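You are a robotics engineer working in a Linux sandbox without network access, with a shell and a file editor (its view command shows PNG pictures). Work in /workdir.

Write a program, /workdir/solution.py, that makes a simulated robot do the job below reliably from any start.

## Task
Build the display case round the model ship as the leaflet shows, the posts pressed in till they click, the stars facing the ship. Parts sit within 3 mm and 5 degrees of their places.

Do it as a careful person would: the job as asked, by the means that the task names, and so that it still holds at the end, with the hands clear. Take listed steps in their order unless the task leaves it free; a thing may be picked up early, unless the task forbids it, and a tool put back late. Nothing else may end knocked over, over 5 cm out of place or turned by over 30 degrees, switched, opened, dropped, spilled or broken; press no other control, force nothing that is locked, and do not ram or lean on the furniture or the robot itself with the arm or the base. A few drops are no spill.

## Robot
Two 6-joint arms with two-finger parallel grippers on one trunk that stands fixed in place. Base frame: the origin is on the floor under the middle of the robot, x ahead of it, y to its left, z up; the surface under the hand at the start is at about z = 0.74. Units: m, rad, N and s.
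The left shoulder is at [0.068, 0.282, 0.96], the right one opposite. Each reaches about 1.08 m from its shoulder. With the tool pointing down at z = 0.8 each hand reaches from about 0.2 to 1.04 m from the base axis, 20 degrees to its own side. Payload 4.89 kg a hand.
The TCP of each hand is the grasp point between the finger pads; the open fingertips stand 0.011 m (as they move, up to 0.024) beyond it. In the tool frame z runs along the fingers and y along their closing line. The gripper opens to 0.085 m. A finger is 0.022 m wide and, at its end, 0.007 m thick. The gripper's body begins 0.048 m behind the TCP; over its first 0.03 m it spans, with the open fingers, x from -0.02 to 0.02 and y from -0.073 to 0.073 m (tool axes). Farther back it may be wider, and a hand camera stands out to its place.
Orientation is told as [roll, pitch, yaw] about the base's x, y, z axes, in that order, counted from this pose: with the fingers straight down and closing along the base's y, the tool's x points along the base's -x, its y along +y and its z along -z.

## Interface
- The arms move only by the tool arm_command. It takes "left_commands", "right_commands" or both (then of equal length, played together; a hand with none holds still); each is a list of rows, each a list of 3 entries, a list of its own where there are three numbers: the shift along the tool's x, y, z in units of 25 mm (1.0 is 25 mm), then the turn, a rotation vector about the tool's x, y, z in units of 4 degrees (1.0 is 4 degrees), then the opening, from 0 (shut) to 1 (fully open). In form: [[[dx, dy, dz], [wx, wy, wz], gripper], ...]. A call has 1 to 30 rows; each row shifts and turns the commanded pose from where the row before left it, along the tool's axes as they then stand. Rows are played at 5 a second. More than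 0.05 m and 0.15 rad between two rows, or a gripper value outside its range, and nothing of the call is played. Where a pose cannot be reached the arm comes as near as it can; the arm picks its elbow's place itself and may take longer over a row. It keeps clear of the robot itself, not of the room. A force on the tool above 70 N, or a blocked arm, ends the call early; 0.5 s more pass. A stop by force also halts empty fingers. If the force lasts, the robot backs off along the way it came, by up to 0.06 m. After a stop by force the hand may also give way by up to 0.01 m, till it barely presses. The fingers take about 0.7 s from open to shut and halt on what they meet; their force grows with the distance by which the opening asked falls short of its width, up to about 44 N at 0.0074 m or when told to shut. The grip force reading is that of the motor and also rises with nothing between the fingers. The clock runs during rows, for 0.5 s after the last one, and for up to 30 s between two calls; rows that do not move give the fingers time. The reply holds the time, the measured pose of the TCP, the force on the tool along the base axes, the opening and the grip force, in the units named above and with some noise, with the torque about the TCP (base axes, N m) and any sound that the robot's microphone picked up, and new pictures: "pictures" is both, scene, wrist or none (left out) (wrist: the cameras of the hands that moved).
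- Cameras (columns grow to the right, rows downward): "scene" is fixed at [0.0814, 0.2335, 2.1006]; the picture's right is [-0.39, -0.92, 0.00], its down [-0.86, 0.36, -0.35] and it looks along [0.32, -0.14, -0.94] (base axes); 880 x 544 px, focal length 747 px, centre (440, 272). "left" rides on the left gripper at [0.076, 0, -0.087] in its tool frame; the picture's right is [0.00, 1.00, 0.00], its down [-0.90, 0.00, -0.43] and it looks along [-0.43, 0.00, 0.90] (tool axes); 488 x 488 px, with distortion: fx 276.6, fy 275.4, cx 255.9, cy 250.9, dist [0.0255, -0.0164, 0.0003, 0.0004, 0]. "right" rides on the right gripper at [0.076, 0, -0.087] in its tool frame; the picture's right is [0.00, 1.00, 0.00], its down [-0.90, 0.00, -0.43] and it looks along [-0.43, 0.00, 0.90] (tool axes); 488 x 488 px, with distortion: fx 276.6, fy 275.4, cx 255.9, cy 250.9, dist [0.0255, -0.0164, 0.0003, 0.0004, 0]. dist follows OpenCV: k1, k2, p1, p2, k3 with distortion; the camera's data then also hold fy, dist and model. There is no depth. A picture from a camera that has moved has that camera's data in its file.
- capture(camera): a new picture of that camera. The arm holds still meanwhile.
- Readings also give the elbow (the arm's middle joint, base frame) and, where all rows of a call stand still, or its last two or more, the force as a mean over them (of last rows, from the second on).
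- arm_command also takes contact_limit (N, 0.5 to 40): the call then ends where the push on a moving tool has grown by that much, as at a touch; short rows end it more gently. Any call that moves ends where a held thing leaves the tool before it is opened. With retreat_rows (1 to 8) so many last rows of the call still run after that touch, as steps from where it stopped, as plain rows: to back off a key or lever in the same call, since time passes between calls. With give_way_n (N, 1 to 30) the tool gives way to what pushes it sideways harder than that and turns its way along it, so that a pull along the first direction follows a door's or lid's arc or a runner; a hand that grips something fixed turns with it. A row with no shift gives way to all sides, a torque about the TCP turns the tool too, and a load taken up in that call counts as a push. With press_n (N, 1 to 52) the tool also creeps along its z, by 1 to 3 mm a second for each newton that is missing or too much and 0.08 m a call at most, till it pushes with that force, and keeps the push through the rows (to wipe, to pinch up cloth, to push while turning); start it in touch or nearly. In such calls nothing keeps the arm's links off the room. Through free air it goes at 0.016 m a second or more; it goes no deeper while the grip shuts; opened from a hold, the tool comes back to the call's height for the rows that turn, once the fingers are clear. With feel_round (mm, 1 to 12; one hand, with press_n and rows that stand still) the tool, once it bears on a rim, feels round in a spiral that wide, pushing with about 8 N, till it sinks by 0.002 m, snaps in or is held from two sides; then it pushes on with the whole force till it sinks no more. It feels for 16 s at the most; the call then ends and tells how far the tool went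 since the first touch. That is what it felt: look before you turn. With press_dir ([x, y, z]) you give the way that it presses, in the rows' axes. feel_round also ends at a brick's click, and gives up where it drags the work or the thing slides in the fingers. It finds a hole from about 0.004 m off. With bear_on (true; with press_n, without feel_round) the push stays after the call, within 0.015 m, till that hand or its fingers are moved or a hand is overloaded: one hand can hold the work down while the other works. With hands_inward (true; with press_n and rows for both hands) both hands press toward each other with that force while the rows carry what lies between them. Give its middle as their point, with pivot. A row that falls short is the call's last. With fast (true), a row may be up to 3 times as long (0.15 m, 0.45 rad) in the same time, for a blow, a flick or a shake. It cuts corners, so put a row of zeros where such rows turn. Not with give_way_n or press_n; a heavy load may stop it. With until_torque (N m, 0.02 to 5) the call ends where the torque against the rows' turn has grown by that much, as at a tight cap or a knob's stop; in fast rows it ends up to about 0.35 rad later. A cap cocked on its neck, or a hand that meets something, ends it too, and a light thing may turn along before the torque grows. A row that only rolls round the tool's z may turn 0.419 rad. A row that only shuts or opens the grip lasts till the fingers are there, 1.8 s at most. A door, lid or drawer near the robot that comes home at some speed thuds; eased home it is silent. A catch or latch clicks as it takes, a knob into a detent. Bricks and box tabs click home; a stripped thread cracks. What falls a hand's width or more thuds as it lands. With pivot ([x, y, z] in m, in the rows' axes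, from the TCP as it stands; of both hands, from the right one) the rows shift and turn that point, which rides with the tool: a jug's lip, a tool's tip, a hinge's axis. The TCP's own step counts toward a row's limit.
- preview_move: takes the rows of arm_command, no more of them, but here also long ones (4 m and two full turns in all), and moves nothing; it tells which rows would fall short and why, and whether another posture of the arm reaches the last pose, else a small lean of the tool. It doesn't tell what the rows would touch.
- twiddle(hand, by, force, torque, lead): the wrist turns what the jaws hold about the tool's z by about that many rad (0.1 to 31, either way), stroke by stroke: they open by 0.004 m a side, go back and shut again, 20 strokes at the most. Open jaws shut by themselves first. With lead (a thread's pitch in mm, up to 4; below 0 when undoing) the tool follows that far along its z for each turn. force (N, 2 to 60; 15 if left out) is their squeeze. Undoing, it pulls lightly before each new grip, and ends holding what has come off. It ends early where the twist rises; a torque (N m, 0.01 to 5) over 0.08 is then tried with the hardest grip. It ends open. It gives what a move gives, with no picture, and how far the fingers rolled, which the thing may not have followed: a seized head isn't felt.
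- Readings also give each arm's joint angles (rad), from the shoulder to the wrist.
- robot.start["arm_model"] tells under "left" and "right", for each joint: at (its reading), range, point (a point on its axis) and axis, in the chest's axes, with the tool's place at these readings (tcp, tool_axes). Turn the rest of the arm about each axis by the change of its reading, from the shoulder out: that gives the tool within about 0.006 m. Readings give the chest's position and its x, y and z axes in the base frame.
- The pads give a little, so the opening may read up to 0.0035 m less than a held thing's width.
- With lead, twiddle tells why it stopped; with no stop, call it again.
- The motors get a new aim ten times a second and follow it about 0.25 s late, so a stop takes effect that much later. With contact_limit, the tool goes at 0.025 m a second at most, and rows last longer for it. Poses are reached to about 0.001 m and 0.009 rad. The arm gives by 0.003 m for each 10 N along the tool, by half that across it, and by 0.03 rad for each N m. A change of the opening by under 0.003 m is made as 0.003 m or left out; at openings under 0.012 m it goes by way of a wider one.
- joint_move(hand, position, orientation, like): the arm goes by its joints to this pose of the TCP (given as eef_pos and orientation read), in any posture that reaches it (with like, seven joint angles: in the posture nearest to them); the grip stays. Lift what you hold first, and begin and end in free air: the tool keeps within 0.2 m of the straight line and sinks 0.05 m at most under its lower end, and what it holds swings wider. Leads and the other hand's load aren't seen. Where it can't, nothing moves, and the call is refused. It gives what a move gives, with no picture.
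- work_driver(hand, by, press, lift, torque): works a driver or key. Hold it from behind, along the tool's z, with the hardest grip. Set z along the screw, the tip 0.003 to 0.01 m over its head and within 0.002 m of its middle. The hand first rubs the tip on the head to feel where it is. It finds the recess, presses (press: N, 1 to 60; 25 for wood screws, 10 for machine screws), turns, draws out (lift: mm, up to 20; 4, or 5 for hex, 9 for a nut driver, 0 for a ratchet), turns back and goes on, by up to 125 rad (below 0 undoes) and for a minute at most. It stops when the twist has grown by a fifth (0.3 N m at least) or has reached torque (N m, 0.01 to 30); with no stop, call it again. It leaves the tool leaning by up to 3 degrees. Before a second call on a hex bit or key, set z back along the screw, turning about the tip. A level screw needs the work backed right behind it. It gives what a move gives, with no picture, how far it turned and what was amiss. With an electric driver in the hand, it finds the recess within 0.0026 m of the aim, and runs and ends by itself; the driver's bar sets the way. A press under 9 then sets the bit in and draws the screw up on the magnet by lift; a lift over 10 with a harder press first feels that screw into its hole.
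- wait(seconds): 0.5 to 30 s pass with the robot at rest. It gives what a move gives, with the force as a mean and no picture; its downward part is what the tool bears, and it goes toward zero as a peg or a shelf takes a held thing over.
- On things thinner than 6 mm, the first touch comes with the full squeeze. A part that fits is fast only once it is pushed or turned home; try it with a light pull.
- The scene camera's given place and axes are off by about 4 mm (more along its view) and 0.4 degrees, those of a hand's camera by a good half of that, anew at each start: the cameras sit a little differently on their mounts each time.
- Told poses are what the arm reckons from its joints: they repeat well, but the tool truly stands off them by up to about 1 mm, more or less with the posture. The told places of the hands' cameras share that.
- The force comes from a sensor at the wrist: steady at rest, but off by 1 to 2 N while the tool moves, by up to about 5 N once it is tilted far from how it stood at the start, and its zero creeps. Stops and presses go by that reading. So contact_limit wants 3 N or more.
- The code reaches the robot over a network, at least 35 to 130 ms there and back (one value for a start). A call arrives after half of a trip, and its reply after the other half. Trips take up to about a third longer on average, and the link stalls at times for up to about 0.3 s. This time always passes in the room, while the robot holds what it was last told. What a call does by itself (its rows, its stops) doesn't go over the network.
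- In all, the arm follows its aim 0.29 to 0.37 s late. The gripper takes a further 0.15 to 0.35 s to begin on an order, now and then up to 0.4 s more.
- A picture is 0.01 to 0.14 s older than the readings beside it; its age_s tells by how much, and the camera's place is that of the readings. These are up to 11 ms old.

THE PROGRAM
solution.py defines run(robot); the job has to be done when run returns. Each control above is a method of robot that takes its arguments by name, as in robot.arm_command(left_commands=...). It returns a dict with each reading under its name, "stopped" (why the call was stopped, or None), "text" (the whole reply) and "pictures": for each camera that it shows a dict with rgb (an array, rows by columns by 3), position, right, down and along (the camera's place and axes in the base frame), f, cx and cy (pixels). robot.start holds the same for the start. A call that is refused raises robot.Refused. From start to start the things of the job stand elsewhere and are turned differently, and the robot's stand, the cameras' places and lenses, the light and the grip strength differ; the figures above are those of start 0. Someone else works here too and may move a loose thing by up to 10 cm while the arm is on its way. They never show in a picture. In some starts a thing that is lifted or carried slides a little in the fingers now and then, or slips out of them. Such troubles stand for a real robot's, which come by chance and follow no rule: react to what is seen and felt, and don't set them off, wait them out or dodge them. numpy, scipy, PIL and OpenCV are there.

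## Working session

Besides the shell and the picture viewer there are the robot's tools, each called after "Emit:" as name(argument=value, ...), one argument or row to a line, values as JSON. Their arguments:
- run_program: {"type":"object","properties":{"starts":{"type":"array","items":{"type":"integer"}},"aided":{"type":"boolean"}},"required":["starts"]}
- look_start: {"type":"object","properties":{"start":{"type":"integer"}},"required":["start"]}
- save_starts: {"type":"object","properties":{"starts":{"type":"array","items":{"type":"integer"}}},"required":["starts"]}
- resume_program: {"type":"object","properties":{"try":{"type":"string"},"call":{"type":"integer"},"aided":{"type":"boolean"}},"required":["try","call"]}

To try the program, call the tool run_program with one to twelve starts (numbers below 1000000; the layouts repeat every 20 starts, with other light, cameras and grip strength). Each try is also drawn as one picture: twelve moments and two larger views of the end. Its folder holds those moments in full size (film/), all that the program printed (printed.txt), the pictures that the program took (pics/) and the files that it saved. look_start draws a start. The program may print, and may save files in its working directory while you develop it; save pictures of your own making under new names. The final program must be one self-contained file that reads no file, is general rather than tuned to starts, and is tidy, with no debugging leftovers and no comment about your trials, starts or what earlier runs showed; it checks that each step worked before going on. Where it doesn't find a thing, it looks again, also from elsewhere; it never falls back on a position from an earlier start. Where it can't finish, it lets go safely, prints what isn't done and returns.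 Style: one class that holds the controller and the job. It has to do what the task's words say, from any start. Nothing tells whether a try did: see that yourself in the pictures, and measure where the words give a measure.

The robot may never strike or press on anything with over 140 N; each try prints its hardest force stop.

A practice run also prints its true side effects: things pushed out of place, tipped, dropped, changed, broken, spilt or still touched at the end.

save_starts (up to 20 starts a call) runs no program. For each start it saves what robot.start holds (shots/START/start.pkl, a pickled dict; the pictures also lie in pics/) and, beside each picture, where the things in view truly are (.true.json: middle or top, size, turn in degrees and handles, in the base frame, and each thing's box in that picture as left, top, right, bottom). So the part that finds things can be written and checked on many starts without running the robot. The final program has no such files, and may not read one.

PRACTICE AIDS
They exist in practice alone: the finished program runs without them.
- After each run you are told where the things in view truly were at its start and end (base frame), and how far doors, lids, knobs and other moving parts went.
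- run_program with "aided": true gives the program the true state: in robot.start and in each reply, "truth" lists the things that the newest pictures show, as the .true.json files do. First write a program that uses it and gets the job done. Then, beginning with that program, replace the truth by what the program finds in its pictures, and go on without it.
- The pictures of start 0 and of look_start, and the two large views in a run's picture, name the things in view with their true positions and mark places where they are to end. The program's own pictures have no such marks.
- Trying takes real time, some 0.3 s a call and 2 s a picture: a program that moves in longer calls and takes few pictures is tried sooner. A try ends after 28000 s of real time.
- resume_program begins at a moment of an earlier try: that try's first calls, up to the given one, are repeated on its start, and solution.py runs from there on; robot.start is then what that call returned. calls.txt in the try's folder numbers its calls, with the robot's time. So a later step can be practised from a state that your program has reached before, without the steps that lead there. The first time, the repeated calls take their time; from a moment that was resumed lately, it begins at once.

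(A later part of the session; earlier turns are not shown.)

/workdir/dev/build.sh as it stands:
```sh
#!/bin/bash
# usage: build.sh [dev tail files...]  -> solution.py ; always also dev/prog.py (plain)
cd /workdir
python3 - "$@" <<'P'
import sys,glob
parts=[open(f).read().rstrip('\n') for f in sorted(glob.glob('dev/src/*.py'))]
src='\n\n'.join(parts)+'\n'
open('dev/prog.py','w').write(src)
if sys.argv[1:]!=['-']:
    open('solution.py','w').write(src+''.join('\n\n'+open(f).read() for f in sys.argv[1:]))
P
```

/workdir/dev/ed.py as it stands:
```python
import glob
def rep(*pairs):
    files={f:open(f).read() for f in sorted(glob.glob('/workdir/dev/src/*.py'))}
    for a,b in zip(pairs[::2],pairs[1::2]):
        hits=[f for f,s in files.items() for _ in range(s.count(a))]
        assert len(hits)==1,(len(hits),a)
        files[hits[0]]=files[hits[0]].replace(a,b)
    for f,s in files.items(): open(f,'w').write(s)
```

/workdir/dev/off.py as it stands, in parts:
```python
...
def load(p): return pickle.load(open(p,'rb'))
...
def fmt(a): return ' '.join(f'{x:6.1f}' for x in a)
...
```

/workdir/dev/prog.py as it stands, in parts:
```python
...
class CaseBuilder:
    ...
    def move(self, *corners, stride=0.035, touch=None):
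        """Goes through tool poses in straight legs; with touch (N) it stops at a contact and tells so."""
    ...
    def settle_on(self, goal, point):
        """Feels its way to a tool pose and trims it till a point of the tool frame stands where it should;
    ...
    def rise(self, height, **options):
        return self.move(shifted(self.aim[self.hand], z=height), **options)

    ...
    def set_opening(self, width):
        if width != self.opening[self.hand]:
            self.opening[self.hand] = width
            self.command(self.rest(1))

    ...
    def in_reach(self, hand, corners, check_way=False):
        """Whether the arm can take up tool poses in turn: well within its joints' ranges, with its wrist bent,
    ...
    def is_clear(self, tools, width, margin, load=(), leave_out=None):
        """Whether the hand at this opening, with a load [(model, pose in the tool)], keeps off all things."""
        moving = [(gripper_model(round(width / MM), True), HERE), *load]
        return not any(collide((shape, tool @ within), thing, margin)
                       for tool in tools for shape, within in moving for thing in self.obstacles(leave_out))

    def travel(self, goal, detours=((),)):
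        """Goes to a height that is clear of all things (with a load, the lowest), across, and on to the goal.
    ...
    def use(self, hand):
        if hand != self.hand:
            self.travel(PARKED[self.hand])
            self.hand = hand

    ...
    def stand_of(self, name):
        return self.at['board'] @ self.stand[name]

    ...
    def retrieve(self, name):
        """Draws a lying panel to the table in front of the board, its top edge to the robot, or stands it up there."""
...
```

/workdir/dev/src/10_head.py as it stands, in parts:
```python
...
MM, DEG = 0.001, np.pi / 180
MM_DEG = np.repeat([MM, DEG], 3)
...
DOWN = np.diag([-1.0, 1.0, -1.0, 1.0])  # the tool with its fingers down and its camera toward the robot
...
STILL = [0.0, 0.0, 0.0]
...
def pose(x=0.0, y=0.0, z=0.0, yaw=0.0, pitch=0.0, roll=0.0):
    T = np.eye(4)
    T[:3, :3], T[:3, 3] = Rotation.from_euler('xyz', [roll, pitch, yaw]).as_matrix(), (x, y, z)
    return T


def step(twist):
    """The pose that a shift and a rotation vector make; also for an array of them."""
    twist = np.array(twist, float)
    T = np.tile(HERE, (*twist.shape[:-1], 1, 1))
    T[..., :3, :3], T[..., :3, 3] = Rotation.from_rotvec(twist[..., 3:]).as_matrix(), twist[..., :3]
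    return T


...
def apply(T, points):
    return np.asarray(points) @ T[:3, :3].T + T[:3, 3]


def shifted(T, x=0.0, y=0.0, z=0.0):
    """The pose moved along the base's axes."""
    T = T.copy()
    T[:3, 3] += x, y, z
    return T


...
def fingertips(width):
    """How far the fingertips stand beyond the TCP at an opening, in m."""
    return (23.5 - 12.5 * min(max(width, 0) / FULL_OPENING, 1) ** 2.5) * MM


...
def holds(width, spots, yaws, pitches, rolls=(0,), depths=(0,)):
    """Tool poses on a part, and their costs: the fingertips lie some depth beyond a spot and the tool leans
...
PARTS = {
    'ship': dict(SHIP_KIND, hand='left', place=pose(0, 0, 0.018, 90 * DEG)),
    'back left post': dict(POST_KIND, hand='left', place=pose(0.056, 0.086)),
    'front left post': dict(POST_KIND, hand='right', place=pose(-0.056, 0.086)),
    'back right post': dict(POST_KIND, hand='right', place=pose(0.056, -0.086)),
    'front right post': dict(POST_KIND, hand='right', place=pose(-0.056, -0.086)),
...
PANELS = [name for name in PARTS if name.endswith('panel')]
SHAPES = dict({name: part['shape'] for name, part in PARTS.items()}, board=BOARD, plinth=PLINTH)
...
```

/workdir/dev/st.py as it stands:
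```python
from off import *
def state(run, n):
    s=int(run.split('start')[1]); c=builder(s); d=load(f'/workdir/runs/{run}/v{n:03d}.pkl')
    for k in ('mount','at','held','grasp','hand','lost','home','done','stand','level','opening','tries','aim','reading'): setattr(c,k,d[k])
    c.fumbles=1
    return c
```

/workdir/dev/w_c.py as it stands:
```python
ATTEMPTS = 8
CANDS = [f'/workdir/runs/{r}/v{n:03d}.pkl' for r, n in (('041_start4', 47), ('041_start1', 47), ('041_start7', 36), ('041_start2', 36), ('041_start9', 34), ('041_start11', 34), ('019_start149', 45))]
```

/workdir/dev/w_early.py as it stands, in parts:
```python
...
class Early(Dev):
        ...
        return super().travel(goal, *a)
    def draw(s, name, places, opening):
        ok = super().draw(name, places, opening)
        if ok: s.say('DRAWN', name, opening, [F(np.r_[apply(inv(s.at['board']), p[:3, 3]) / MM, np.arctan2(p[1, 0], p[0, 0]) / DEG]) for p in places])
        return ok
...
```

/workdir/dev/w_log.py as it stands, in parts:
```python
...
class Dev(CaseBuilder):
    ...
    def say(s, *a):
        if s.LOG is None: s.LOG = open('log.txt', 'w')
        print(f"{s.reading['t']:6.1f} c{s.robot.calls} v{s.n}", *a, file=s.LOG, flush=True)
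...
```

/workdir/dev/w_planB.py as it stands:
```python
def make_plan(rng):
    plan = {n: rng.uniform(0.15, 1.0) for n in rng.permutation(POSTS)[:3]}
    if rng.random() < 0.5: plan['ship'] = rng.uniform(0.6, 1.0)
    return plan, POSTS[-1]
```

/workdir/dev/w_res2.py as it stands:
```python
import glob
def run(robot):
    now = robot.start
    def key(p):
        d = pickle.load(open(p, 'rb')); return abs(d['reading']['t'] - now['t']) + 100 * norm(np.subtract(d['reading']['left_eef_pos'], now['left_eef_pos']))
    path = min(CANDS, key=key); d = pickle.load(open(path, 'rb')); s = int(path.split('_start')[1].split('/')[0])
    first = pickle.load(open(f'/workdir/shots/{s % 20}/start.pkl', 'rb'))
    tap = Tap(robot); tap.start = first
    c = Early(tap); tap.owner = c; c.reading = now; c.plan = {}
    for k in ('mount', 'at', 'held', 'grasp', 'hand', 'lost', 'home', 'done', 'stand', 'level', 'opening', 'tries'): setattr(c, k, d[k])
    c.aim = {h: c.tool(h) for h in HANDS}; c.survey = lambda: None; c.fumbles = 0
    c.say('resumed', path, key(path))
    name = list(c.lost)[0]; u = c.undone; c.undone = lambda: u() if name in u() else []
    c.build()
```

```bash
cd /workdir; for r in 045_start4 046_start7 047_start9; do echo "== $r"; grep -vE '   rub|   tip' runs/$r/log.txt | cut -c1-210 | head -48; done
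```

```text
== 045_start4
 473.6 c0 v0 resumed /workdir/runs/041_start4/v047.pkl 0.022360679774996676
 521.4 c20 v10 FOUND right panel q 0.71 4 views, on board [-26.3 236.3 22.6 -0.1 37.1 -0.0] err [0.3 -0.2 -1.1] yaw -0.2 tilt 37.1/37
 521.4 c20 v10 == fetch right panel
 534.4 c23 v11 locate right panel q 0.68 moved [-0.0 0.0 -0.0 -0.0 -0.0 0.0] err [0.3 -0.2 -1.1] yaw -0.1 tilt 37.1/37
 545.4 c29 v11 !! the right panel was not between the fingers
 545.4 c29 v11 LOST right panel [([0.653, 0.225, 0.794], -90.0, 0), ([0.729, 0.238, 0.808], -90.0, 37)]
 600.3 c50 v21 FOUND right panel q 0.71 4 views, on board [-26.1 238.8 22.9 -57.4 -0.1 -170.6] err [0.6 0.3 -0.9] yaw -0.1 tilt 37.2/37
 600.3 c50 v21 == fetch right panel
 613.5 c53 v22 locate right panel q 0.72 moved [0.0 0.0 0.1 0.0 0.1 -0.0] err [0.5 0.3 -0.8] yaw -0.1 tilt 37.1/37
 624.1 c59 v22 !! the right panel was not between the fingers
 625.7 c60 v22 LOST right panel [([0.653, 0.225, 0.794], -90.0, 0), ([0.729, 0.24, 0.808], -90.0, 37)]
 680.5 c81 v32 FOUND right panel q 0.73 4 views, on board [-26.2 240.7 22.8 -57.2 -0.1 -170.6] err [0.4 0.3 -0.9] yaw -0.1 tilt 37.1/37
 680.5 c81 v32 == fetch right panel
 693.5 c84 v33 locate right panel q 0.73 moved [0.1 0.0 0.1 0.0 -0.0 -0.1] err [0.3 0.3 -0.7] yaw -0.2 tilt 37.1/37
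 703.1 c89 v33 fetched right panel w [2.7] F 35.6 left lean [-32.3 33.4] yaw 100 hold [0.0 -12.1 108.4] err [0.7 -2.3 -0.5] yaw 2.9 tilt 37.1/38
 714.9 c92 v34 in hand q 0.45 left lean [30.4 0.2] yaw -90 slid [0.0 -0.0 0.0 -0.0 -0.0 0.0] err [0.3 2.1 0.0] yaw 0.1 tilt 0.2/4
 726.5 c97 v34 lowered True [-0.7 -0.6 27.9 0.2 0.1 0.1] F [-0.2, 0.3, -1.5]
 738.5 c101 v34 lowered True [0.4 -1.2 27.9 0.0 -0.2 -0.2] F [0.0, -0.4, -1.4]
 749.5 c104 v34 lowered True [-0.0 -1.2 27.7 -0.4 0.1 0.2] F [0.3, 0.0, -1.3]
 760.4 c107 v34 lowered True [-0.1 -0.2 26.8 0.2 0.1 -0.2] F [-0.1, 0.9, -1.0]
 773.7 c112 v34 lowered True [0.4 -1.0 26.3 0.1 0.1 -0.2] F [-0.4, -0.2, -1.3]
 787.2 c116 v34 lowered True [0.7 -2.5 1.7 -0.2 -0.3 0.3] F [-0.1, 0.1, -1.0]
 787.2 c116 v34 let go [0.7 -2.5 1.7 -0.2 -0.3 0.3]
 791.5 c119 v34 !! the right panel was set down for a new grip
 791.5 c119 v34 LOST right panel [([0.653, 0.225, 0.794], -90.0, 0), ([0.703, 0.223, 0.794], 90.0, 0)]
 844.9 c140 v44 FOUND right panel q 0.84 4 views, on board [-25.4 223.3 -0.0 -0.2 -0.0 0.2] err [-0.0 -0.0 -0.6] yaw 0.1 tilt 0.2/0
 844.9 c140 v44 == fetch right panel
 862.5 c144 v45 locate right panel q 0.75 moved [-0.2 -0.1 -0.3 -0.0 0.2 0.0] err [-0.1 -0.1 -0.9] yaw 0.2 tilt 0.3/0
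 871.6 c149 v45 fetched right panel w [2.7] F 35.8 left lean [-0.5 0.1] yaw -90 hold [-0.0 0.2 75.7] err [-0.1 -0.1 -0.8] yaw 0.4 tilt 0.2/0
 878.1 c151 v46 in hand q 0.65 left lean [-0.0 -0.2] yaw -0 slid [0.0 -0.0 0.0 -0.0 -0.0 0.0] err [0.0 -0.1 -1.1] yaw -0.2 tilt 0.1/0
 878.1 c151 v46 plinth q 0.88 moved [-0.1 -0.1 0.0 0.0 0.0 -0.0]
 890.1 c155 v46 lowered False [-0.2 -0.9 -0.0 0.0 -0.0 -0.1] F [-0.9, 0.8, 1.0]
 891.7 c156 v46 press 5  [723.3 -86.8 846.7] [-1.4, 1.5, 6.7] False
 891.7 c156 v46 let go [-0.3 -1.0 -0.1 -0.1 0.0 -0.1]
 901.3 c162 v47 plinth q 0.90 moved [0.3 -0.1 0.0 0.0 0.0 0.2]
 901.3 c162 v47 locate right panel q 0.86 moved [-0.0 -0.1 0.3 -0.0 0.1 -0.1] err [-0.7 0.4 -0.3] yaw 0.1 tilt 0.1/0
 901.3 c162 v47 locate ship q 0.91 moved [0.4 -0.8 -0.6 -0.3 0.3 0.0] err [0.7 -0.5 -1.8] yaw 0.2 tilt 0.4/0
== 046_start7
 411.9 c0 v0 resumed /workdir/runs/041_start7/v036.pkl 0.022360679774995434
 458.5 c20 v10 FOUND right panel q 0.70 4 views, on board [-24.1 230.9 22.4 -0.1 -37.2 0.1] err [0.0 0.9 -1.1] yaw 0.1 tilt 37.2/37
 458.5 c20 v10 == fetch right panel
 477.1 c24 v11 locate right panel q 0.77 moved [0.1 -0.0 -0.0 0.1 0.1 -0.1] err [0.1 0.8 -1.1] yaw -0.0 tilt 37.2/37
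 491.4 c30 v11 !! the right panel was not between the fingers
 491.4 c30 v11 LOST right panel [([0.702, 0.225, 0.794], -90.0, 2), ([0.727, 0.231, 0.808], -90.0, 37)]
 543.5 c51 v21 FOUND right panel q 0.71 4 views, on board [-23.9 231.1 22.5 -0.1 -37.2 0.1] err [0.2 0.1 -1.1] yaw 0.1 tilt 37.2/37
 543.5 c51 v21 == fetch right panel
 561.7 c55 v22 locate right panel q 0.75 moved [0.0 -0.1 0.1 0.0 0.1 -0.1] err [0.3 0.0 -1.0] yaw -0.0 tilt 37.2/37
 578.3 c63 v22 !! the right panel was not between the fingers
 584.1 c65 v22 LOST right panel [([0.702, 0.225, 0.794], -90.0, 2), ([0.729, 0.231, 0.808], -90.0, 40)]
 635.0 c86 v32 FOUND right panel q 0.71 4 views, on board [-17.7 231.2 26.3 0.1 -42.2 -0.0] err [1.4 0.2 0.2] yaw -0.1 tilt 42.2/40
 635.0 c86 v32 == fetch right panel
 647.6 c89 v33 locate right panel q 0.30 moved [0.0 0.0 0.0 -0.0 -0.0 0.0] err [1.4 0.2 0.2] yaw -0.1 tilt 42.2/40
 647.6 c89 v33 !! the right panel is not where it was
 647.6 c89 v33 LOST right panel [([0.702, 0.225, 0.794], -90.0, 2), ([0.729, 0.231, 0.808], -90.0, 40)]
 701.0 c110 v43 FOUND right panel q 0.74 4 views, on board [-17.5 232.0 25.4 64.6 1.5 -168.0] err [1.7 0.2 -0.6] yaw -0.4 tilt 42.1/40
 701.0 c110 v43 == fetch right panel
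 713.2 c113 v44 locate right panel q 0.50 moved [-0.1 -0.0 -0.0 0.0 0.0 0.0] err [1.7 0.2 -0.7] yaw -0.4 tilt 42.1/40
 734.7 c120 v44 !! the right panel was not between the fingers
 734.7 c120 v44 LOST right panel [([0.702, 0.225, 0.794], -90.0, 1), ([0.749, 0.231, 0.777], -90.0, 80)]
 787.7 c141 v54 FOUND right panel q 0.83 4 views, on board [15.1 231.0 21.7 -117.6 -0.5 136.1] err [-0.1 -0.1 -0.2] yaw -2.1 tilt 81.7/80
 787.7 c141 v54 == fetch right panel
 787.7 c141 v54 !! the right panel lay where no hand could take it
 787.7 c141 v54 LOST right panel [([0.702, 0.225, 0.794], -90.0, 1), ([0.749, 0.231, 0.777], -90.0, 80)]
 844.9 c161 v64 FOUND right panel q 0.78 4 views, on board [14.9 231.3 22.2 -117.9 -1.1 135.7] err [-0.4 -0.0 0.0] yaw -4.6 tilt 82.0/80
 844.9 c161 v64 == fetch right panel
 844.9 c161 v64 !! the right panel lay where no hand could take it
 857.2 c163 v64 LOST right panel [([0.702, 0.225, 0.794], -90.0, 1), ([0.749, 0.231, 0.777], -90.0, 80)]
 906.7 c183 v74 FOUND right panel q 0.78 4 views, on board [14.9 230.8 21.7 -117.4 -0.2 136.4] err [-0.2 -0.2 0.0] yaw -1.0 tilt 81.4/80
 906.7 c183 v74 == fetch right panel
 906.7 c183 v74 !! the right panel lay where no hand could take it
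 919.1 c185 v74 LOST right panel [([0.702, 0.225, 0.794], -90.0, 1), ([0.749, 0.231, 0.777], -90.0, 80)]
 968.6 c205 v84 FOUND right panel q 0.79 4 views, on board [14.8 230.8 21.6 -117.5 -0.3 136.2] err [-0.4 -0.2 -0.2] yaw -1.6 tilt 81.6/80
 968.6 c205 v84 == fetch right panel
 968.6 c205 v84 !! the right panel lay where no hand could take it
== 047_start9
 345.6 c0 v0 resumed /workdir/runs/041_start9/v034.pkl 0.024494897427843814
 392.9 c20 v10 FOUND starry panel q 0.85 4 views, on board [79.8 233.5 28.0 6.0 110.2 -8.6] err [0.2 0.6 0.5] yaw 8.0 tilt 110.2/110
 392.9 c20 v10 == fetch starry panel
 407.4 c24 v10 press 4 {'rows': 2} [899.9 226.9 795.1] [0.9, 0.1, 4.4] False
 416.5 c31 v10 press 4 {'rows': 2} [899.3 302.0 789.9] [0.9, -0.1, 4.0] False
 420.4 c34 v10 press 4 {'rows': 2} [899.4 317.1 787.9] [1.0, -0.4, 3.5] False
 425.4 c38 v10 press 4 {'rows': 2} [899.4 347.3 783.5] [0.4, -0.5, 3.6] False
 429.7 c41 v10 press 4 {'rows': 2} [899.5 362.0 770.2] [0.2, 0.2, 3.7] False
 465.9 c68 v10 press 4 {'rows': 2} [575.9 406.2 761.2] [-0.6, 0.4, 4.7] False
 497.4 c91 v10 DRAWN starry panel 0.07 ['[121.5 226.5 32.5 90.1]', '[121.5 406.5 32.5 90.1]', '[-260.0 406.5 32.5 90.1]', '[-260.0 139.5 32.5 0.1]']
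 497.4 c91 v10 !! the starry panel lay where no hand could take it
 497.4 c91 v10 LOST starry panel [([0.505, 0.137, 0.741], 177.0, 90)]
 545.8 c112 v20 FOUND starry panel q 0.97 4 views, on board [-269.9 181.9 -7.2 71.5 68.0 -71.6] err [0.5 -0.7 0.7] yaw 72.1 tilt 90.1/90
 545.8 c112 v20 == fetch starry panel
 556.9 c116 v20 press 4 {'rows': 2} [505.9 136.6 761.2] [0.3, 0.4, 2.7] False
 585.2 c137 v20 DRAWN starry panel 0.07 ['[-272.3 137.0 12.7 87.1]', '[-272.3 137.0 12.7 87.1]', '[-260.0 137.0 12.7 87.1]', '[-260.0 -121.1 12.7 0.1]']
 585.2 c137 v20 !! the starry panel lay where no hand could take it
 585.2 c137 v20 LOST starry panel [([0.519, -0.12, 0.741], 91.0, 90)]
 638.7 c158 v30 FOUND starry panel q 0.89 4 views, on board [-214.1 -117.5 -7.6 126.7 1.5 -126.1] err [0.2 0.7 0.2] yaw -42.7 tilt 90.2/90
 638.7 c158 v30 == fetch starry panel
 638.7 c158 v30 STAND UP starry panel [-259.1 -118.7]
 689.2 c177 v31 in hand q 0.48 left lean [-0.3 -0.0] yaw -90 slid [0.0 0.0 0.0 0.0 -0.0 0.0] err [-0.1 1.5 -0.3] yaw 0.2 tilt 0.0/0
 698.8 c180 v31 lowered True [0.2 0.8 24.1 -0.0 -0.0 0.1] F [0.3, -0.6, -0.3]
 711.1 c184 v31 lowered True [-0.2 0.7 24.0 -0.0 -0.0 0.1] F [0.8, 0.0, 0.0]
 722.2 c187 v31 lowered True [-0.3 0.3 23.9 -0.0 0.1 -0.4] F [0.7, -0.2, 0.0]
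 732.2 c189 v31 lowered True [-0.6 0.4 23.9 -0.0 0.1 0.1] F [0.7, -0.2, -0.4]
 737.1 c191 v31   **SLIDE starry panel [-0.1 -0.4 2.9] z [935.1] {}
 744.3 c193 v31 lowered True [-0.7 0.7 26.7 0.1 0.1 0.2] F [0.8, -0.2, 0.6]
 757.6 c198 v31 lowered True [-0.2 0.6 26.6 -0.1 -0.2 0.2] F [0.4, -0.1, 0.2]
 757.6 c198 v31 let go [-0.2 0.6 26.6 -0.1 -0.2 0.2]
 761.9 c201 v31 !! the starry panel was stood up and put back in its rack
 761.9 c201 v31 LOST starry panel [([0.853, 0.219, 0.794], 90.0, 0)]
 813.9 c222 v41 FOUND starry panel q 0.93 4 views, on board [75.7 219.3 0.4 0.1 0.0 -0.3] err [0.4 0.2 0.4] yaw -0.2 tilt 0.1/0
 813.9 c222 v41 == fetch starry panel
 831.0 c226 v42 locate starry panel q 0.84 moved [0.0 -0.0 0.1 0.0 -0.0 0.0] err [0.4 0.1 0.5] yaw -0.2 tilt 0.1/0
 839.9 c231 v42 fetched starry panel w [2.9] F 38.3 left lean [0.1 0.1] yaw -90 hold [-0.0 0.4 75.7] err [-0.1 0.0 0.8] yaw -0.4 tilt 0.2/0
 844.7 c233 v43 in hand q 0.67 left lean [-0.1 -0.0] yaw -90 slid [0.0 0.0 0.0 -0.0 0.0 0.0] err [-0.5 -0.5 0.5] yaw 0.1 tilt 0.1/0
 844.7 c233 v43 plinth q 0.94 moved [0.4 -0.4 -0.0 0.0 0.0 0.1]
 856.6 c237 v43 lowered False [-0.2 -0.1 0.5 0.0 0.0 0.2] F [0.5, -0.1, -0.2]
 858.1 c238 v43 press 5  [830.7 -0.7 851.4] [-0.3, 0.3, 5.0] False
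 858.1 c238 v43 let go [-0.2 -0.1 0.5 0.0 0.0 0.2]
 869.6 c244 v44 plinth q 0.93 moved [-0.1 0.5 0.0 0.0 0.0 -0.1]
 869.6 c244 v44 locate starry panel q 0.90 moved [0.4 0.4 -1.2 -0.0 0.4 -0.1] err [0.4 0.8 -1.2] yaw 0.2 tilt 0.4/0
 869.6 c244 v44 locate ship q 0.96 moved [-0.0 -0.1 0.5 0.7 0.2 0.2] err [0.1 -0.1 -0.1] yaw 0.5 tilt 0.7/0
```

```bash
cd /workdir/dev; cat > /tmp/e.py <<'E'
import sys; sys.path.insert(0,'/workdir/dev')
from ed import rep
rep('''    spots = [(0, 0, 52.5), (0, 0, 68), *sides, (0, 0, 84)]
''','',
'''holds=holds(0.003, spots, (-90, 90), range(-90, 91, 15)),
''','''holds=holds(0.003, [(0, 0, 52.5), (0, 0, 68), *sides], (-90, 90), range(-90, 91, 15)),
''',
'''    def stand_up(self, name, x, y):
''','''    def tip_back(self, name):
        """Sweeps a panel that leans on its neighbour upright by its top edge, so that it drops back into its rack."""
        rack = self.stand_of(name)
        x, y, z = apply(inv(rack) @ self.at[name], [0, 0, 0.045])
        if abs(x) < 0.04 and abs(y) < 0.05 and z > 0.05:
            over, *way = (rack @ pose(np.sign(x) * (out * MM - 0.025), y, up * MM + fingertips(0.05), -90 * DEG) @ DOWN
                          for out, up in ((62, 105), (62, 86.5), (45, 96.5), (1, 96.5)))
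            self.use(PARTS[name]['hand'])
            self.set_opening(0.05)
            self.travel(shifted(over, z=0.01))
            if not self.settle_on(over, STILL):
                self.move(*way, stride=0.003, touch=5)
            self.rise(0.04, stride=0.005)

    def stand_up(self, name, x, y):
''',
'''                self.retrieve(name)
            self.lose''','''                self.retrieve(name)
            elif name in PANELS:
                self.tip_back(name)
            self.lose''',
'''        if not (self.is_clear(tools[:1], opening, 0) and self.is_clear(way, opening, 0, [(SHAPES[name], grasp)], name)
                and self.in_reach(self.hand, tools, check_way=True)):
''','''        if not (self.is_clear(tools[:1], opening, 0)
                and self.is_clear(way, opening, -MM, [(SHAPES[name], grasp)], name)
                and self.in_reach(self.hand, tools, check_way=True)):
''',
'for aside in (0, 1, -1, 2, -2, 0):','for aside in (0, 0.6, -0.6, 1.2, -1.2, 0):')
E
python3 /tmp/e.py; ./build.sh -; grep -n "looks=\[(0, 0.045" -A2 src/10_head.py; python3 - <<'E'
import sys; sys.path.insert(0,'/workdir/dev')
from st import *
import time
run,n,name,tw_='046_start7',54,'right panel',[15.1,231.0,21.7,-117.6,-0.5,136.1]
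c=state(run,n); c.at[name]=c.at['board']@step(np.array(tw_)*MM_DEG); c.lost={}
class Stop(Exception): pass
def so(w): raise Stop
c.set_opening=so; d=c.draw
def draw(name,places,opening):
    try: return d(name,places,opening)
    except Stop:
        print('   DRAW',opening,[fmt(apply(inv(c.at['board']),p[:3,3])/MM) for p in places]); return True
c.draw=draw; t=time.time(); c.retrieve(name); print('   %.1f s'%(time.time()-t))
print(apply(inv(c.at['board'])@c.at[name],[[0,0,0],[0,0,.09]])/MM)
E
```

```text
298:        looks=[(0, 0.045, -0.06)], holds=holds(0.003, [(0, 0, 52.5), (0, 0, 68), *sides], (-90, 90), range(-90, 91, 15)),
299-        loose=(0.7, 2, 0.3, 0.1, 0.5, 0.3), slide=None, play=0.032, depth=0.093, slack=0.04,
300-        top=(0, 0, 0.09), gap=0.0, forces=(5,))
   DRAW 0.02 [' -29.5  260.9   48.2', ' -29.5  360.9   48.2', '-260.1  360.9   48.2', '-260.0  310.0   48.2']
   0.8 s
[[ 15.1        231.          21.7       ]
 [-73.9476885  230.75489872  34.75561559]]
```

```bash
cd /workdir/dev; cat > /tmp/e.py <<'E'
import sys; sys.path.insert(0,'/workdir/dev')
from ed import rep
rep('''    sides = [(0, s * (half - inset), z) for inset, z in ((28, 62), (24, 45), (15, 75)) for s in (1, -1)]
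''','''    spots = [(0, 0, 52.5), (0, 0, 68)] + [(0, s * (half - inset), z)
                                          for inset, z in ((28, 62), (24, 45), (15, 75)) for s in (1, -1)]
''','holds(0.003, [(0, 0, 52.5), (0, 0, 68), *sides], ','holds(0.003, spots, ')
E
python3 /tmp/e.py; sed -i "s/('019_start149', 45))/('019_start149', 45), ('046_start7', 45))/" w_c.py; ./build.sh dev/w_log.py dev/w_early.py dev/w_c.py dev/w_res2.py; head -3 ../runs/046_start7/calls.txt; wc -l ../runs/046_start7/calls.txt; python3 -c "
import pickle;d=pickle.load(open('/workdir/runs/046_start7/v045.pkl','rb'));print(d['calls'],d['t'])"; grep -n " 74[0-9]\.\| 73[0-9]\." ../runs/046_start7/calls.txt | cut -c1-120 | head
```

```text
1 2.9 s arm_command
2 5.5 s arm_command
3 5.5 s capture
429 ../runs/046_start7/calls.txt
123 743.3
341:341 731.7 s arm_command
342:342 733.0 s arm_command
343:343 734.7 s arm_command
344:344 740.5 s arm_command
345:345 742.2 s arm_command
346:346 743.3 s arm_command
347:347 745.3 s arm_command
348:348 746.4 s arm_command
349:349 748.5 s arm_command
350:350 749.7 s arm_command
```

Emit:
resume_program(
  try="041_start4",
  call=231,
  aided=true,
)

```text
start 4: the program ran to its end; ended at 667 s after 75 calls; force stops 0; side effects: none; picture: runs/048_start4/film.png
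truly, at the start (base frame, m): model ship middle [0.824, 0.42, 0.764], turned 102.0 degrees; short clear panel middle [0.653, 0.225, 0.794], turned -90.0 degrees; short clear panel middle [0.703, 0.225, 0.794], turned -90.0 degrees; long clear panel middle [0.753, 0.225, 0.794], turned -90.0 degrees; starry panel middle [0.803, 0.225, 0.794], turned -90.0 degrees; clear cover middle [0.778, -0.25, 0.772], turned -90.0 degrees; corner post middle [0.628, -0.165, 0.808], turned -90.0 degrees; corner post middle [0.628, -0.225, 0.808], turned -90.0 degrees; corner post middle [0.628, -0.285, 0.808], turned -90.0 degrees; corner post middle [0.628, -0.345, 0.808], turned -90.0 degrees; black plinth middle [0.723, 0.0, 0.774], turned -90.0 degrees; project board middle [0.728, 0.0, 0.756], turned -90.0 degrees
truly, at the end (base frame, m): model ship middle [0.723, -0.008, 0.806], turned -90.0 degrees; short clear panel middle [0.653, 0.225, 0.794], turned -90.0 degrees; short clear panel middle [0.723, -0.087, 0.818], turned 0.0 degrees; long clear panel middle [0.754, 0.225, 0.794], turned -90.0 degrees; starry panel middle [0.779, 0.0, 0.818], turned -90.0 degrees; clear cover middle [0.778, -0.25, 0.772], turned -90.0 degrees; corner post middle [0.779, 0.086, 0.817], turned -90.0 degrees; corner post middle [0.667, 0.086, 0.817], turned -90.0 degrees; corner post middle [0.779, -0.086, 0.817], turned -90.0 degrees; corner post middle [0.667, -0.086, 0.817], turned -90.0 degrees
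547 s: the right panel lay where no hand could take it
The display case is built.
```

Emit:
resume_program(
  try="041_start7",
  call=223,
  aided=true,
)

```text
start 7: the program ran to its end; ended at 595 s after 69 calls; force stops 0; side effects: none; picture: runs/049_start7/film.png
truly, at the start (base frame, m): model ship middle [0.622, 0.092, 0.764], turned -134.0 degrees; short clear panel middle [0.703, 0.225, 0.794], turned -90.0 degrees; short clear panel middle [0.753, 0.225, 0.794], turned -90.0 degrees; long clear panel middle [0.803, 0.225, 0.794], turned -90.0 degrees; starry panel middle [0.853, 0.225, 0.794], turned -90.0 degrees; clear cover middle [0.828, -0.25, 0.772], turned -90.0 degrees; corner post middle [0.678, -0.165, 0.808], turned -90.0 degrees; corner post middle [0.678, -0.225, 0.808], turned -90.0 degrees; corner post middle [0.678, -0.285, 0.808], turned -90.0 degrees; corner post middle [0.678, -0.345, 0.808], turned -90.0 degrees; black plinth middle [0.773, 0.0, 0.774], turned -90.0 degrees; project board middle [0.778, 0.0, 0.756], turned -90.0 degrees
truly, at the end (base frame, m): model ship middle [0.774, -0.008, 0.806], turned -90.0 degrees; short clear panel middle [0.702, 0.225, 0.794], turned -90.0 degrees; short clear panel middle [0.773, -0.086, 0.818], turned 0.0 degrees; long clear panel middle [0.803, 0.225, 0.794], turned -90.0 degrees; starry panel middle [0.829, -0.001, 0.818], turned -90.0 degrees; clear cover middle [0.828, -0.25, 0.772], turned -90.0 degrees; corner post middle [0.83, 0.086, 0.817], turned -89.0 degrees; corner post middle [0.718, 0.086, 0.817], turned -90.0 degrees; corner post middle [0.829, -0.086, 0.817], turned -90.0 degrees; corner post middle [0.717, -0.086, 0.817], turned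 -90.0 degrees
485 s: the right panel lay where no hand could take it
The display case is built.
```

Emit:
resume_program(
  try="046_start7",
  call=346,
  aided=true,
)

```text
start 7: the program ran to its end; ended at 1375 s after 263 calls; force stops 0; side effects: none; picture: runs/050_start7/film.png
truly, at the start (base frame, m): model ship middle [0.622, 0.092, 0.764], turned -134.0 degrees; short clear panel middle [0.703, 0.225, 0.794], turned -90.0 degrees; short clear panel middle [0.753, 0.225, 0.794], turned -90.0 degrees; long clear panel middle [0.803, 0.225, 0.794], turned -90.0 degrees; starry panel middle [0.853, 0.225, 0.794], turned -90.0 degrees; clear cover middle [0.828, -0.25, 0.772], turned -90.0 degrees; corner post middle [0.678, -0.165, 0.808], turned -90.0 degrees; corner post middle [0.678, -0.225, 0.808], turned -90.0 degrees; corner post middle [0.678, -0.285, 0.808], turned -90.0 degrees; corner post middle [0.678, -0.345, 0.808], turned -90.0 degrees; black plinth middle [0.773, 0.0, 0.774], turned -90.0 degrees; project board middle [0.778, 0.0, 0.756], turned -90.0 degrees
truly, at the end (base frame, m): model ship middle [0.774, -0.008, 0.806], turned -90.0 degrees; short clear panel middle [0.701, 0.226, 0.794], turned -90.0 degrees; short clear panel middle [0.748, 0.241, 0.776], turned -90.0 degrees; long clear panel middle [0.803, 0.225, 0.794], turned -90.0 degrees; starry panel middle [0.829, -0.001, 0.818], turned -90.0 degrees; clear cover middle [0.828, -0.25, 0.772], turned -90.0 degrees; corner post middle [0.83, 0.086, 0.817], turned -89.0 degrees; corner post middle [0.718, 0.086, 0.817], turned -90.0 degrees; corner post middle [0.829, -0.086, 0.817], turned -90.0 degrees; corner post middle [0.717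, -0.086, 0.817], turned -90.0 degrees
854 s: the right panel lay where no hand could take it
902 s: the right panel lay where no hand could take it
960 s: the right panel lay where no hand could take it
1083 s: the right panel lay where no hand could take it
1186 s: the right panel lay where no hand could take it
1243 s: the right panel lay where no hand could take it
1301 s: the right panel lay where no hand could take it
1363 s: the right panel lay where no hand could take it
Not done: right panel, left panel, front panel, cover
```

Emit:
resume_program(
  try="019_start149",
  call=148,
  aided=true,
)

```text
start 149: the program ran to its end; ended at 528 s after 86 calls; force stops 0; side effects: none; picture: runs/051_start149/film.png
truly, at the start (base frame, m): model ship middle [0.698, 0.379, 0.764], turned -13.0 degrees; short clear panel middle [0.703, 0.225, 0.794], turned -90.0 degrees; short clear panel middle [0.753, 0.225, 0.794], turned -90.0 degrees; long clear panel middle [0.803, 0.225, 0.794], turned -90.0 degrees; starry panel middle [0.853, 0.225, 0.794], turned -90.0 degrees; clear cover middle [0.828, -0.25, 0.772], turned -90.0 degrees; corner post middle [0.678, -0.165, 0.808], turned -90.0 degrees; corner post middle [0.678, -0.225, 0.808], turned -90.0 degrees; corner post middle [0.678, -0.285, 0.808], turned -90.0 degrees; corner post middle [0.678, -0.345, 0.808], turned -90.0 degrees; black plinth middle [0.773, 0.0, 0.774], turned -90.0 degrees; project board middle [0.778, 0.0, 0.756], turned -90.0 degrees
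truly, at the end (base frame, m): model ship middle [0.771, -0.01, 0.806], turned -91.0 degrees; short clear panel middle [0.703, 0.225, 0.794], turned -90.0 degrees; short clear panel middle [0.753, 0.225, 0.794], turned -90.0 degrees; long clear panel middle [0.803, 0.225, 0.794], turned -90.0 degrees; starry panel middle [0.853, 0.225, 0.794], turned -90.0 degrees; clear cover middle [0.828, -0.25, 0.772], turned -90.0 degrees; corner post middle [0.828, 0.083, 0.817], turned -91.0 degrees; corner post middle [0.716, 0.084, 0.817], turned 180.0 degrees; corner post middle [0.678, -0.285, 0.808], turned -90.0 degrees; corner post middle [0.678, -0.345, 0.808], turned -90.0 degrees
385 s: the front left post lay where no hand could take it
468 s: the front left post did not go in
The display case is built.
```

```bash
cd /workdir; for r in 048_start4 049_start7 050_start7 051_start149; do echo "== $r"; grep -E 'LOST|FOUND|DRAWN|STAND|!!|fetched|lowered|heard|resumed' runs/$r/log.txt | cut -c1-210 | head -34; done
```

```text
== 048_start4
 473.6 c0 v0 resumed /workdir/runs/041_start4/v047.pkl 0.022360679774996676
 521.0 c20 v10 FOUND right panel q 0.71 4 views, on board [-26.2 236.2 22.9 -0.1 37.1 0.0] err [0.4 -0.2 -0.8] yaw -0.1 tilt 37.1/37
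 547.1 c26 v10 !! the right panel lay where no hand could take it
 547.1 c26 v10 LOST right panel [([0.653, 0.225, 0.794], -90.0, 0), ([0.703, 0.236, 0.794], -90.0, 0)]
 598.8 c47 v20 FOUND right panel q 0.84 4 views, on board [-25.1 236.9 -0.0 -0.1 -0.2 -0.1] err [0.2 0.5 -0.6] yaw -0.2 tilt 0.2/0
 624.6 c56 v21 fetched right panel w [2.7] F 35.8 left lean [-0.2 -0.3] yaw -90 hold [0.0 -0.1 75.6] err [0.3 0.1 15.1] yaw -0.2 tilt 0.4/0
 641.3 c61 v22 lowered False [-0.2 -0.6 15.8 0.1 -0.1 -0.1] F [0.3, 0.5, 0.9]
== 049_start7
 411.9 c0 v0 resumed /workdir/runs/041_start7/v036.pkl 0.022360679774995434
 458.6 c20 v10 FOUND right panel q 0.68 4 views, on board [-24.1 230.8 22.7 -0.2 -37.3 0.1] err [-0.0 0.9 -0.9] yaw 0.2 tilt 37.3/37
 485.2 c26 v10 !! the right panel lay where no hand could take it
 485.2 c26 v10 LOST right panel [([0.702, 0.225, 0.794], -90.0, 2), ([0.753, 0.238, 0.794], -90.0, 0)]
 536.1 c47 v20 FOUND right panel q 0.73 4 views, on board [-25.2 238.6 0.5 0.0 -0.0 0.0] err [0.1 0.6 0.1] yaw 0.0 tilt 0.0/0
 562.1 c56 v21 fetched right panel w [2.8] F 28.8 left lean [0.0 0.1] yaw -90 hold [-0.0 0.0 75.6] err [0.2 0.7 -0.5] yaw -0.2 tilt 0.1/0
 579.3 c61 v22 lowered False [-0.1 -0.2 0.5 -0.3 0.2 -0.1] F [0.3, -0.6, 1.3]
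== 050_start7
 743.3 c0 v0 resumed /workdir/runs/046_start7/v045.pkl 0.028284271247460746
 790.6 c20 v10 FOUND right panel q 0.76 4 views, on board [15.0 231.1 21.2 117.2 0.5 -136.5] err [-0.1 -0.1 -0.3] yaw -1.2 tilt 81.3/80
 853.6 c58 v10 DRAWN right panel 0.02 ['[-29.6 260.9 48.1 0.3]', '[-29.6 360.9 48.1 0.3]', '[-260.1 360.9 48.1 0.3]', '[-260.0 310.0 48.1 -0.0]']
 853.6 c58 v10 !! the right panel lay where no hand could take it
 853.6 c58 v10 LOST right panel [([0.702, 0.225, 0.794], -90.0, 3), ([0.748, 0.235, 0.776], -90.0, 82)]
 902.5 c79 v20 FOUND right panel q 0.81 4 views, on board [14.9 234.9 21.9 -119.3 0.1 134.7] err [0.5 0.0 -0.1] yaw 0.0 tilt 83.1/82
 902.5 c79 v20 !! the right panel lay where no hand could take it
 902.5 c79 v20 LOST right panel [([0.702, 0.225, 0.794], -90.0, 3), ([0.748, 0.235, 0.776], -90.0, 82)]
 960.2 c99 v30 FOUND right panel q 0.78 4 views, on board [14.9 235.1 21.7 118.9 -0.1 -135.1] err [0.6 0.1 -0.0] yaw 0.5 tilt 82.7/82
 960.2 c99 v30 !! the right panel lay where no hand could take it
 960.2 c99 v30 LOST right panel [([0.702, 0.225, 0.794], -90.0, 3), ([0.748, 0.235, 0.776], -90.0, 82)]
1017.8 c119 v40 FOUND right panel q 0.76 4 views, on board [15.1 235.1 21.1 118.0 -0.0 -135.8] err [0.9 0.0 0.0] yaw 0.7 tilt 82.0/82
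1083.3 c159 v40 DRAWN right panel 0.02 ['[-29.5 265.0 47.4 0.0]', '[-29.5 365.0 47.4 0.0]', '[-260.0 365.0 47.4 0.0]', '[-260.0 310.0 47.4 -0.0]']
1083.3 c159 v40 !! the right panel lay where no hand could take it
1083.3 c159 v40 LOST right panel [([0.701, 0.226, 0.794], -90.0, 3), ([0.748, 0.241, 0.776], -90.0, 83)]
1186.5 c200 v60 FOUND right panel q 0.84 4 views, on board [14.9 241.4 24.8 -122.3 -1.2 130.9] err [0.4 0.4 0.5] yaw -15.8 tilt 86.1/83
1186.5 c200 v60 !! the right panel lay where no hand could take it
1186.5 c200 v60 LOST right panel [([0.701, 0.226, 0.794], -90.0, 3), ([0.748, 0.241, 0.776], -90.0, 83)]
1243.4 c220 v70 FOUND right panel q 0.81 4 views, on board [14.8 241.4 21.8 -119.1 -0.0 135.0] err [0.5 0.4 -0.0] yaw -0.1 tilt 82.9/83
1243.4 c220 v70 !! the right panel lay where no hand could take it
1243.4 c220 v70 LOST right panel [([0.701, 0.226, 0.794], -90.0, 3), ([0.748, 0.241, 0.776], -90.0, 83)]
1300.9 c240 v80 FOUND right panel q 0.75 4 views, on board [14.9 241.6 21.8 119.2 -0.1 -134.8] err [0.6 0.6 -0.1] yaw 0.6 tilt 83.0/83
1300.9 c240 v80 !! the right panel lay where no hand could take it
1313.0 c242 v80 LOST right panel [([0.701, 0.226, 0.794], -90.0, 3), ([0.748, 0.241, 0.776], -90.0, 83)]
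1362.9 c262 v90 FOUND right panel q 0.75 4 views, on board [14.8 241.3 21.6 -119.0 -0.1 135.0] err [0.5 0.3 -0.1] yaw -0.5 tilt 82.8/83
1362.9 c262 v90 !! the right panel lay where no hand could take it
== 051_start149
 315.8 c0 v0 resumed /workdir/runs/019_start149/v045.pkl 0.009999999999998899
 365.5 c20 v10 FOUND front left post q 0.89 4 views, on board [-87.0 -92.8 8.2 -70.9 -67.7 -68.3] err [0.0 0.5 -0.4] yaw -22.4 tilt 90.2/90
 384.8 c27 v10 DRAWN front left post 0.0 ['[-91.4 -47.8 22.0 -0.6]', '[-121.4 -47.4 22.0 -0.6]']
 384.8 c27 v10 !! the front left post lay where no hand could take it
 384.8 c27 v10 LOST front left post [([0.829, 0.086, 0.817], -90.0, 0), ([0.667, -0.05, 0.757], -155.0, 90), ([0.678, -0.285, 0.808], -90.0, 0), ([0.678, -0.345, 0.808], -90.0, 0)]
 434.0 c48 v20 FOUND front left post q 0.88 4 views, on board [-116.9 -92.0 8.2 -89.9 7.1 -4.3] err [0.1 0.9 -0.3] yaw -32.2 tilt 90.1/90
 454.2 c56 v21 fetched front left post w [16.0] F 41.6 right lean [-29.7 5.8] yaw 83 hold [-20.7 0.0 73.7] err [0.0 0.4 -1.0] yaw -12.2 tilt 90.4/90
 466.2 c60 v22 lowered False [-0.3 0.2 12.2 0.1 -0.2 0.2] F [1.9, 2.2, -0.8]
 467.9 c61 v22 !! the front left post did not go in
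 493.8 c67 v23 lowered True [-1.0 -2.0 1.2 0.1 -1.0 -0.2] F [6.2, 0.4, 6.3]
 515.8 c81 v23   heard snap None tcp [718.5 85.4 889.6]
```

```bash
cd /workdir/dev; cat w_drop.py; grep -h "slipped" ../runs/0[12]*/log.txt ../runs/0[23]*/printed.txt 2>/dev/null | sed 's/.*the //;' | sort | uniq -c | head; grep -l "panel slipped" ../runs/*/printed.txt ../runs/*/log.txt
```

```text
import zlib
class Drop(Dev):
    """lets chosen parts fall at a random moment of the carry"""
    plan = {}; left = None; last = None
    def fetch(s, name):
        s.left = None; super().fetch(name); s.left = s.plan.pop(name, None)
    def move(s, *corners, **k):
        if s.held and s.left is not None and norm((corners[-1] @ s.grasp - s.at['plinth'])[:2, 3]) < 0.15:
            poses = [s.aim[s.hand]] + line([s.aim[s.hand], *corners], 0.035, 0.12)
            n = int(round(s.left * (len(poses) - 1))); poses = poses[:n + 3]
            steps = [twist_of(inv(a) @ b) for a, b in zip(poses, poses[1:])] + [np.zeros(6)] * (n + 5 - len(poses))
            rows = [[(t[:3] / 0.025).tolist(), (t[3:] / (4 * DEG)).tolist(), 0.0 if i < n - 1 else (PARTS[s.held]['width'] + 0.005) / FULL_OPENING] for i, t in enumerate(steps)]
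            for i in range(0, len(rows), 30): s.reading = s.robot.arm_command(**{s.hand + '_commands': rows[i:i + 30]})
            s.aim[s.hand] = poses[-1]; name = s.held; s.at[name] = s.held_pose(); s.held = None; s.say('DROP', name, 'share %.2f' % s.left, 'at', F(apply(inv(s.at['board']), apply(poses[min(n, len(poses) - 1)] @ s.grasp, STILL)) / MM)); s.left = None
            s.opening[s.hand] = 0.04; s.lose(name, 'was dropped (forced)')
        return super().move(*corners, **k)
    def undone(s):
        u = super().undone()
        return u if s.last is None or s.last in u or s.held else []
def run(robot):
    tap = Tap(robot); c = Drop(tap); tap.owner = c
    rng = np.random.default_rng(zlib.crc32(robot.start['pictures']['scene']['rgb'].tobytes()))
    c.plan, c.last = make_plan(rng); c.build()
     51 fingers
../runs/012_start62/printed.txt
../runs/017_start210/printed.txt
../runs/029_start236/printed.txt
../runs/029_start242/printed.txt
../runs/030_start254/printed.txt
../runs/041_start6/printed.txt
../runs/012_start62/log.txt
../runs/017_start210/log.txt
../runs/041_start6/log.txt
```

```bash
cd /workdir/dev; cat w_planB.py; python3 - <<'E'
s=open('w_early.py').read()
i=s.index('    def draw(s'); j=s.index('def run(robot)')
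open('w_tap.py','w').write('class Dev(Dev):\n'+s[i:j].replace("    def stand_up","    def tip_back(s, name):\n        s.say('TIP BACK', name); super().tip_back(name)\n    def stand_up"))
open('w_planD.py','w').write('''def make_plan(rng):
    return {n: rng.uniform(0.05, 0.8) for n in PANELS[rng.integers(0, 3):]}, None
''')
E
./build.sh dev/w_log.py dev/w_tap.py dev/w_planD.py dev/w_drop.py; python3 -c "import ast;ast.parse(open('/workdir/solution.py').read())"
```

```text
def make_plan(rng):
    plan = {n: rng.uniform(0.15, 1.0) for n in rng.permutation(POSTS)[:3]}
    if rng.random() < 0.5: plan['ship'] = rng.uniform(0.6, 1.0)
    return plan, POSTS[-1]
```

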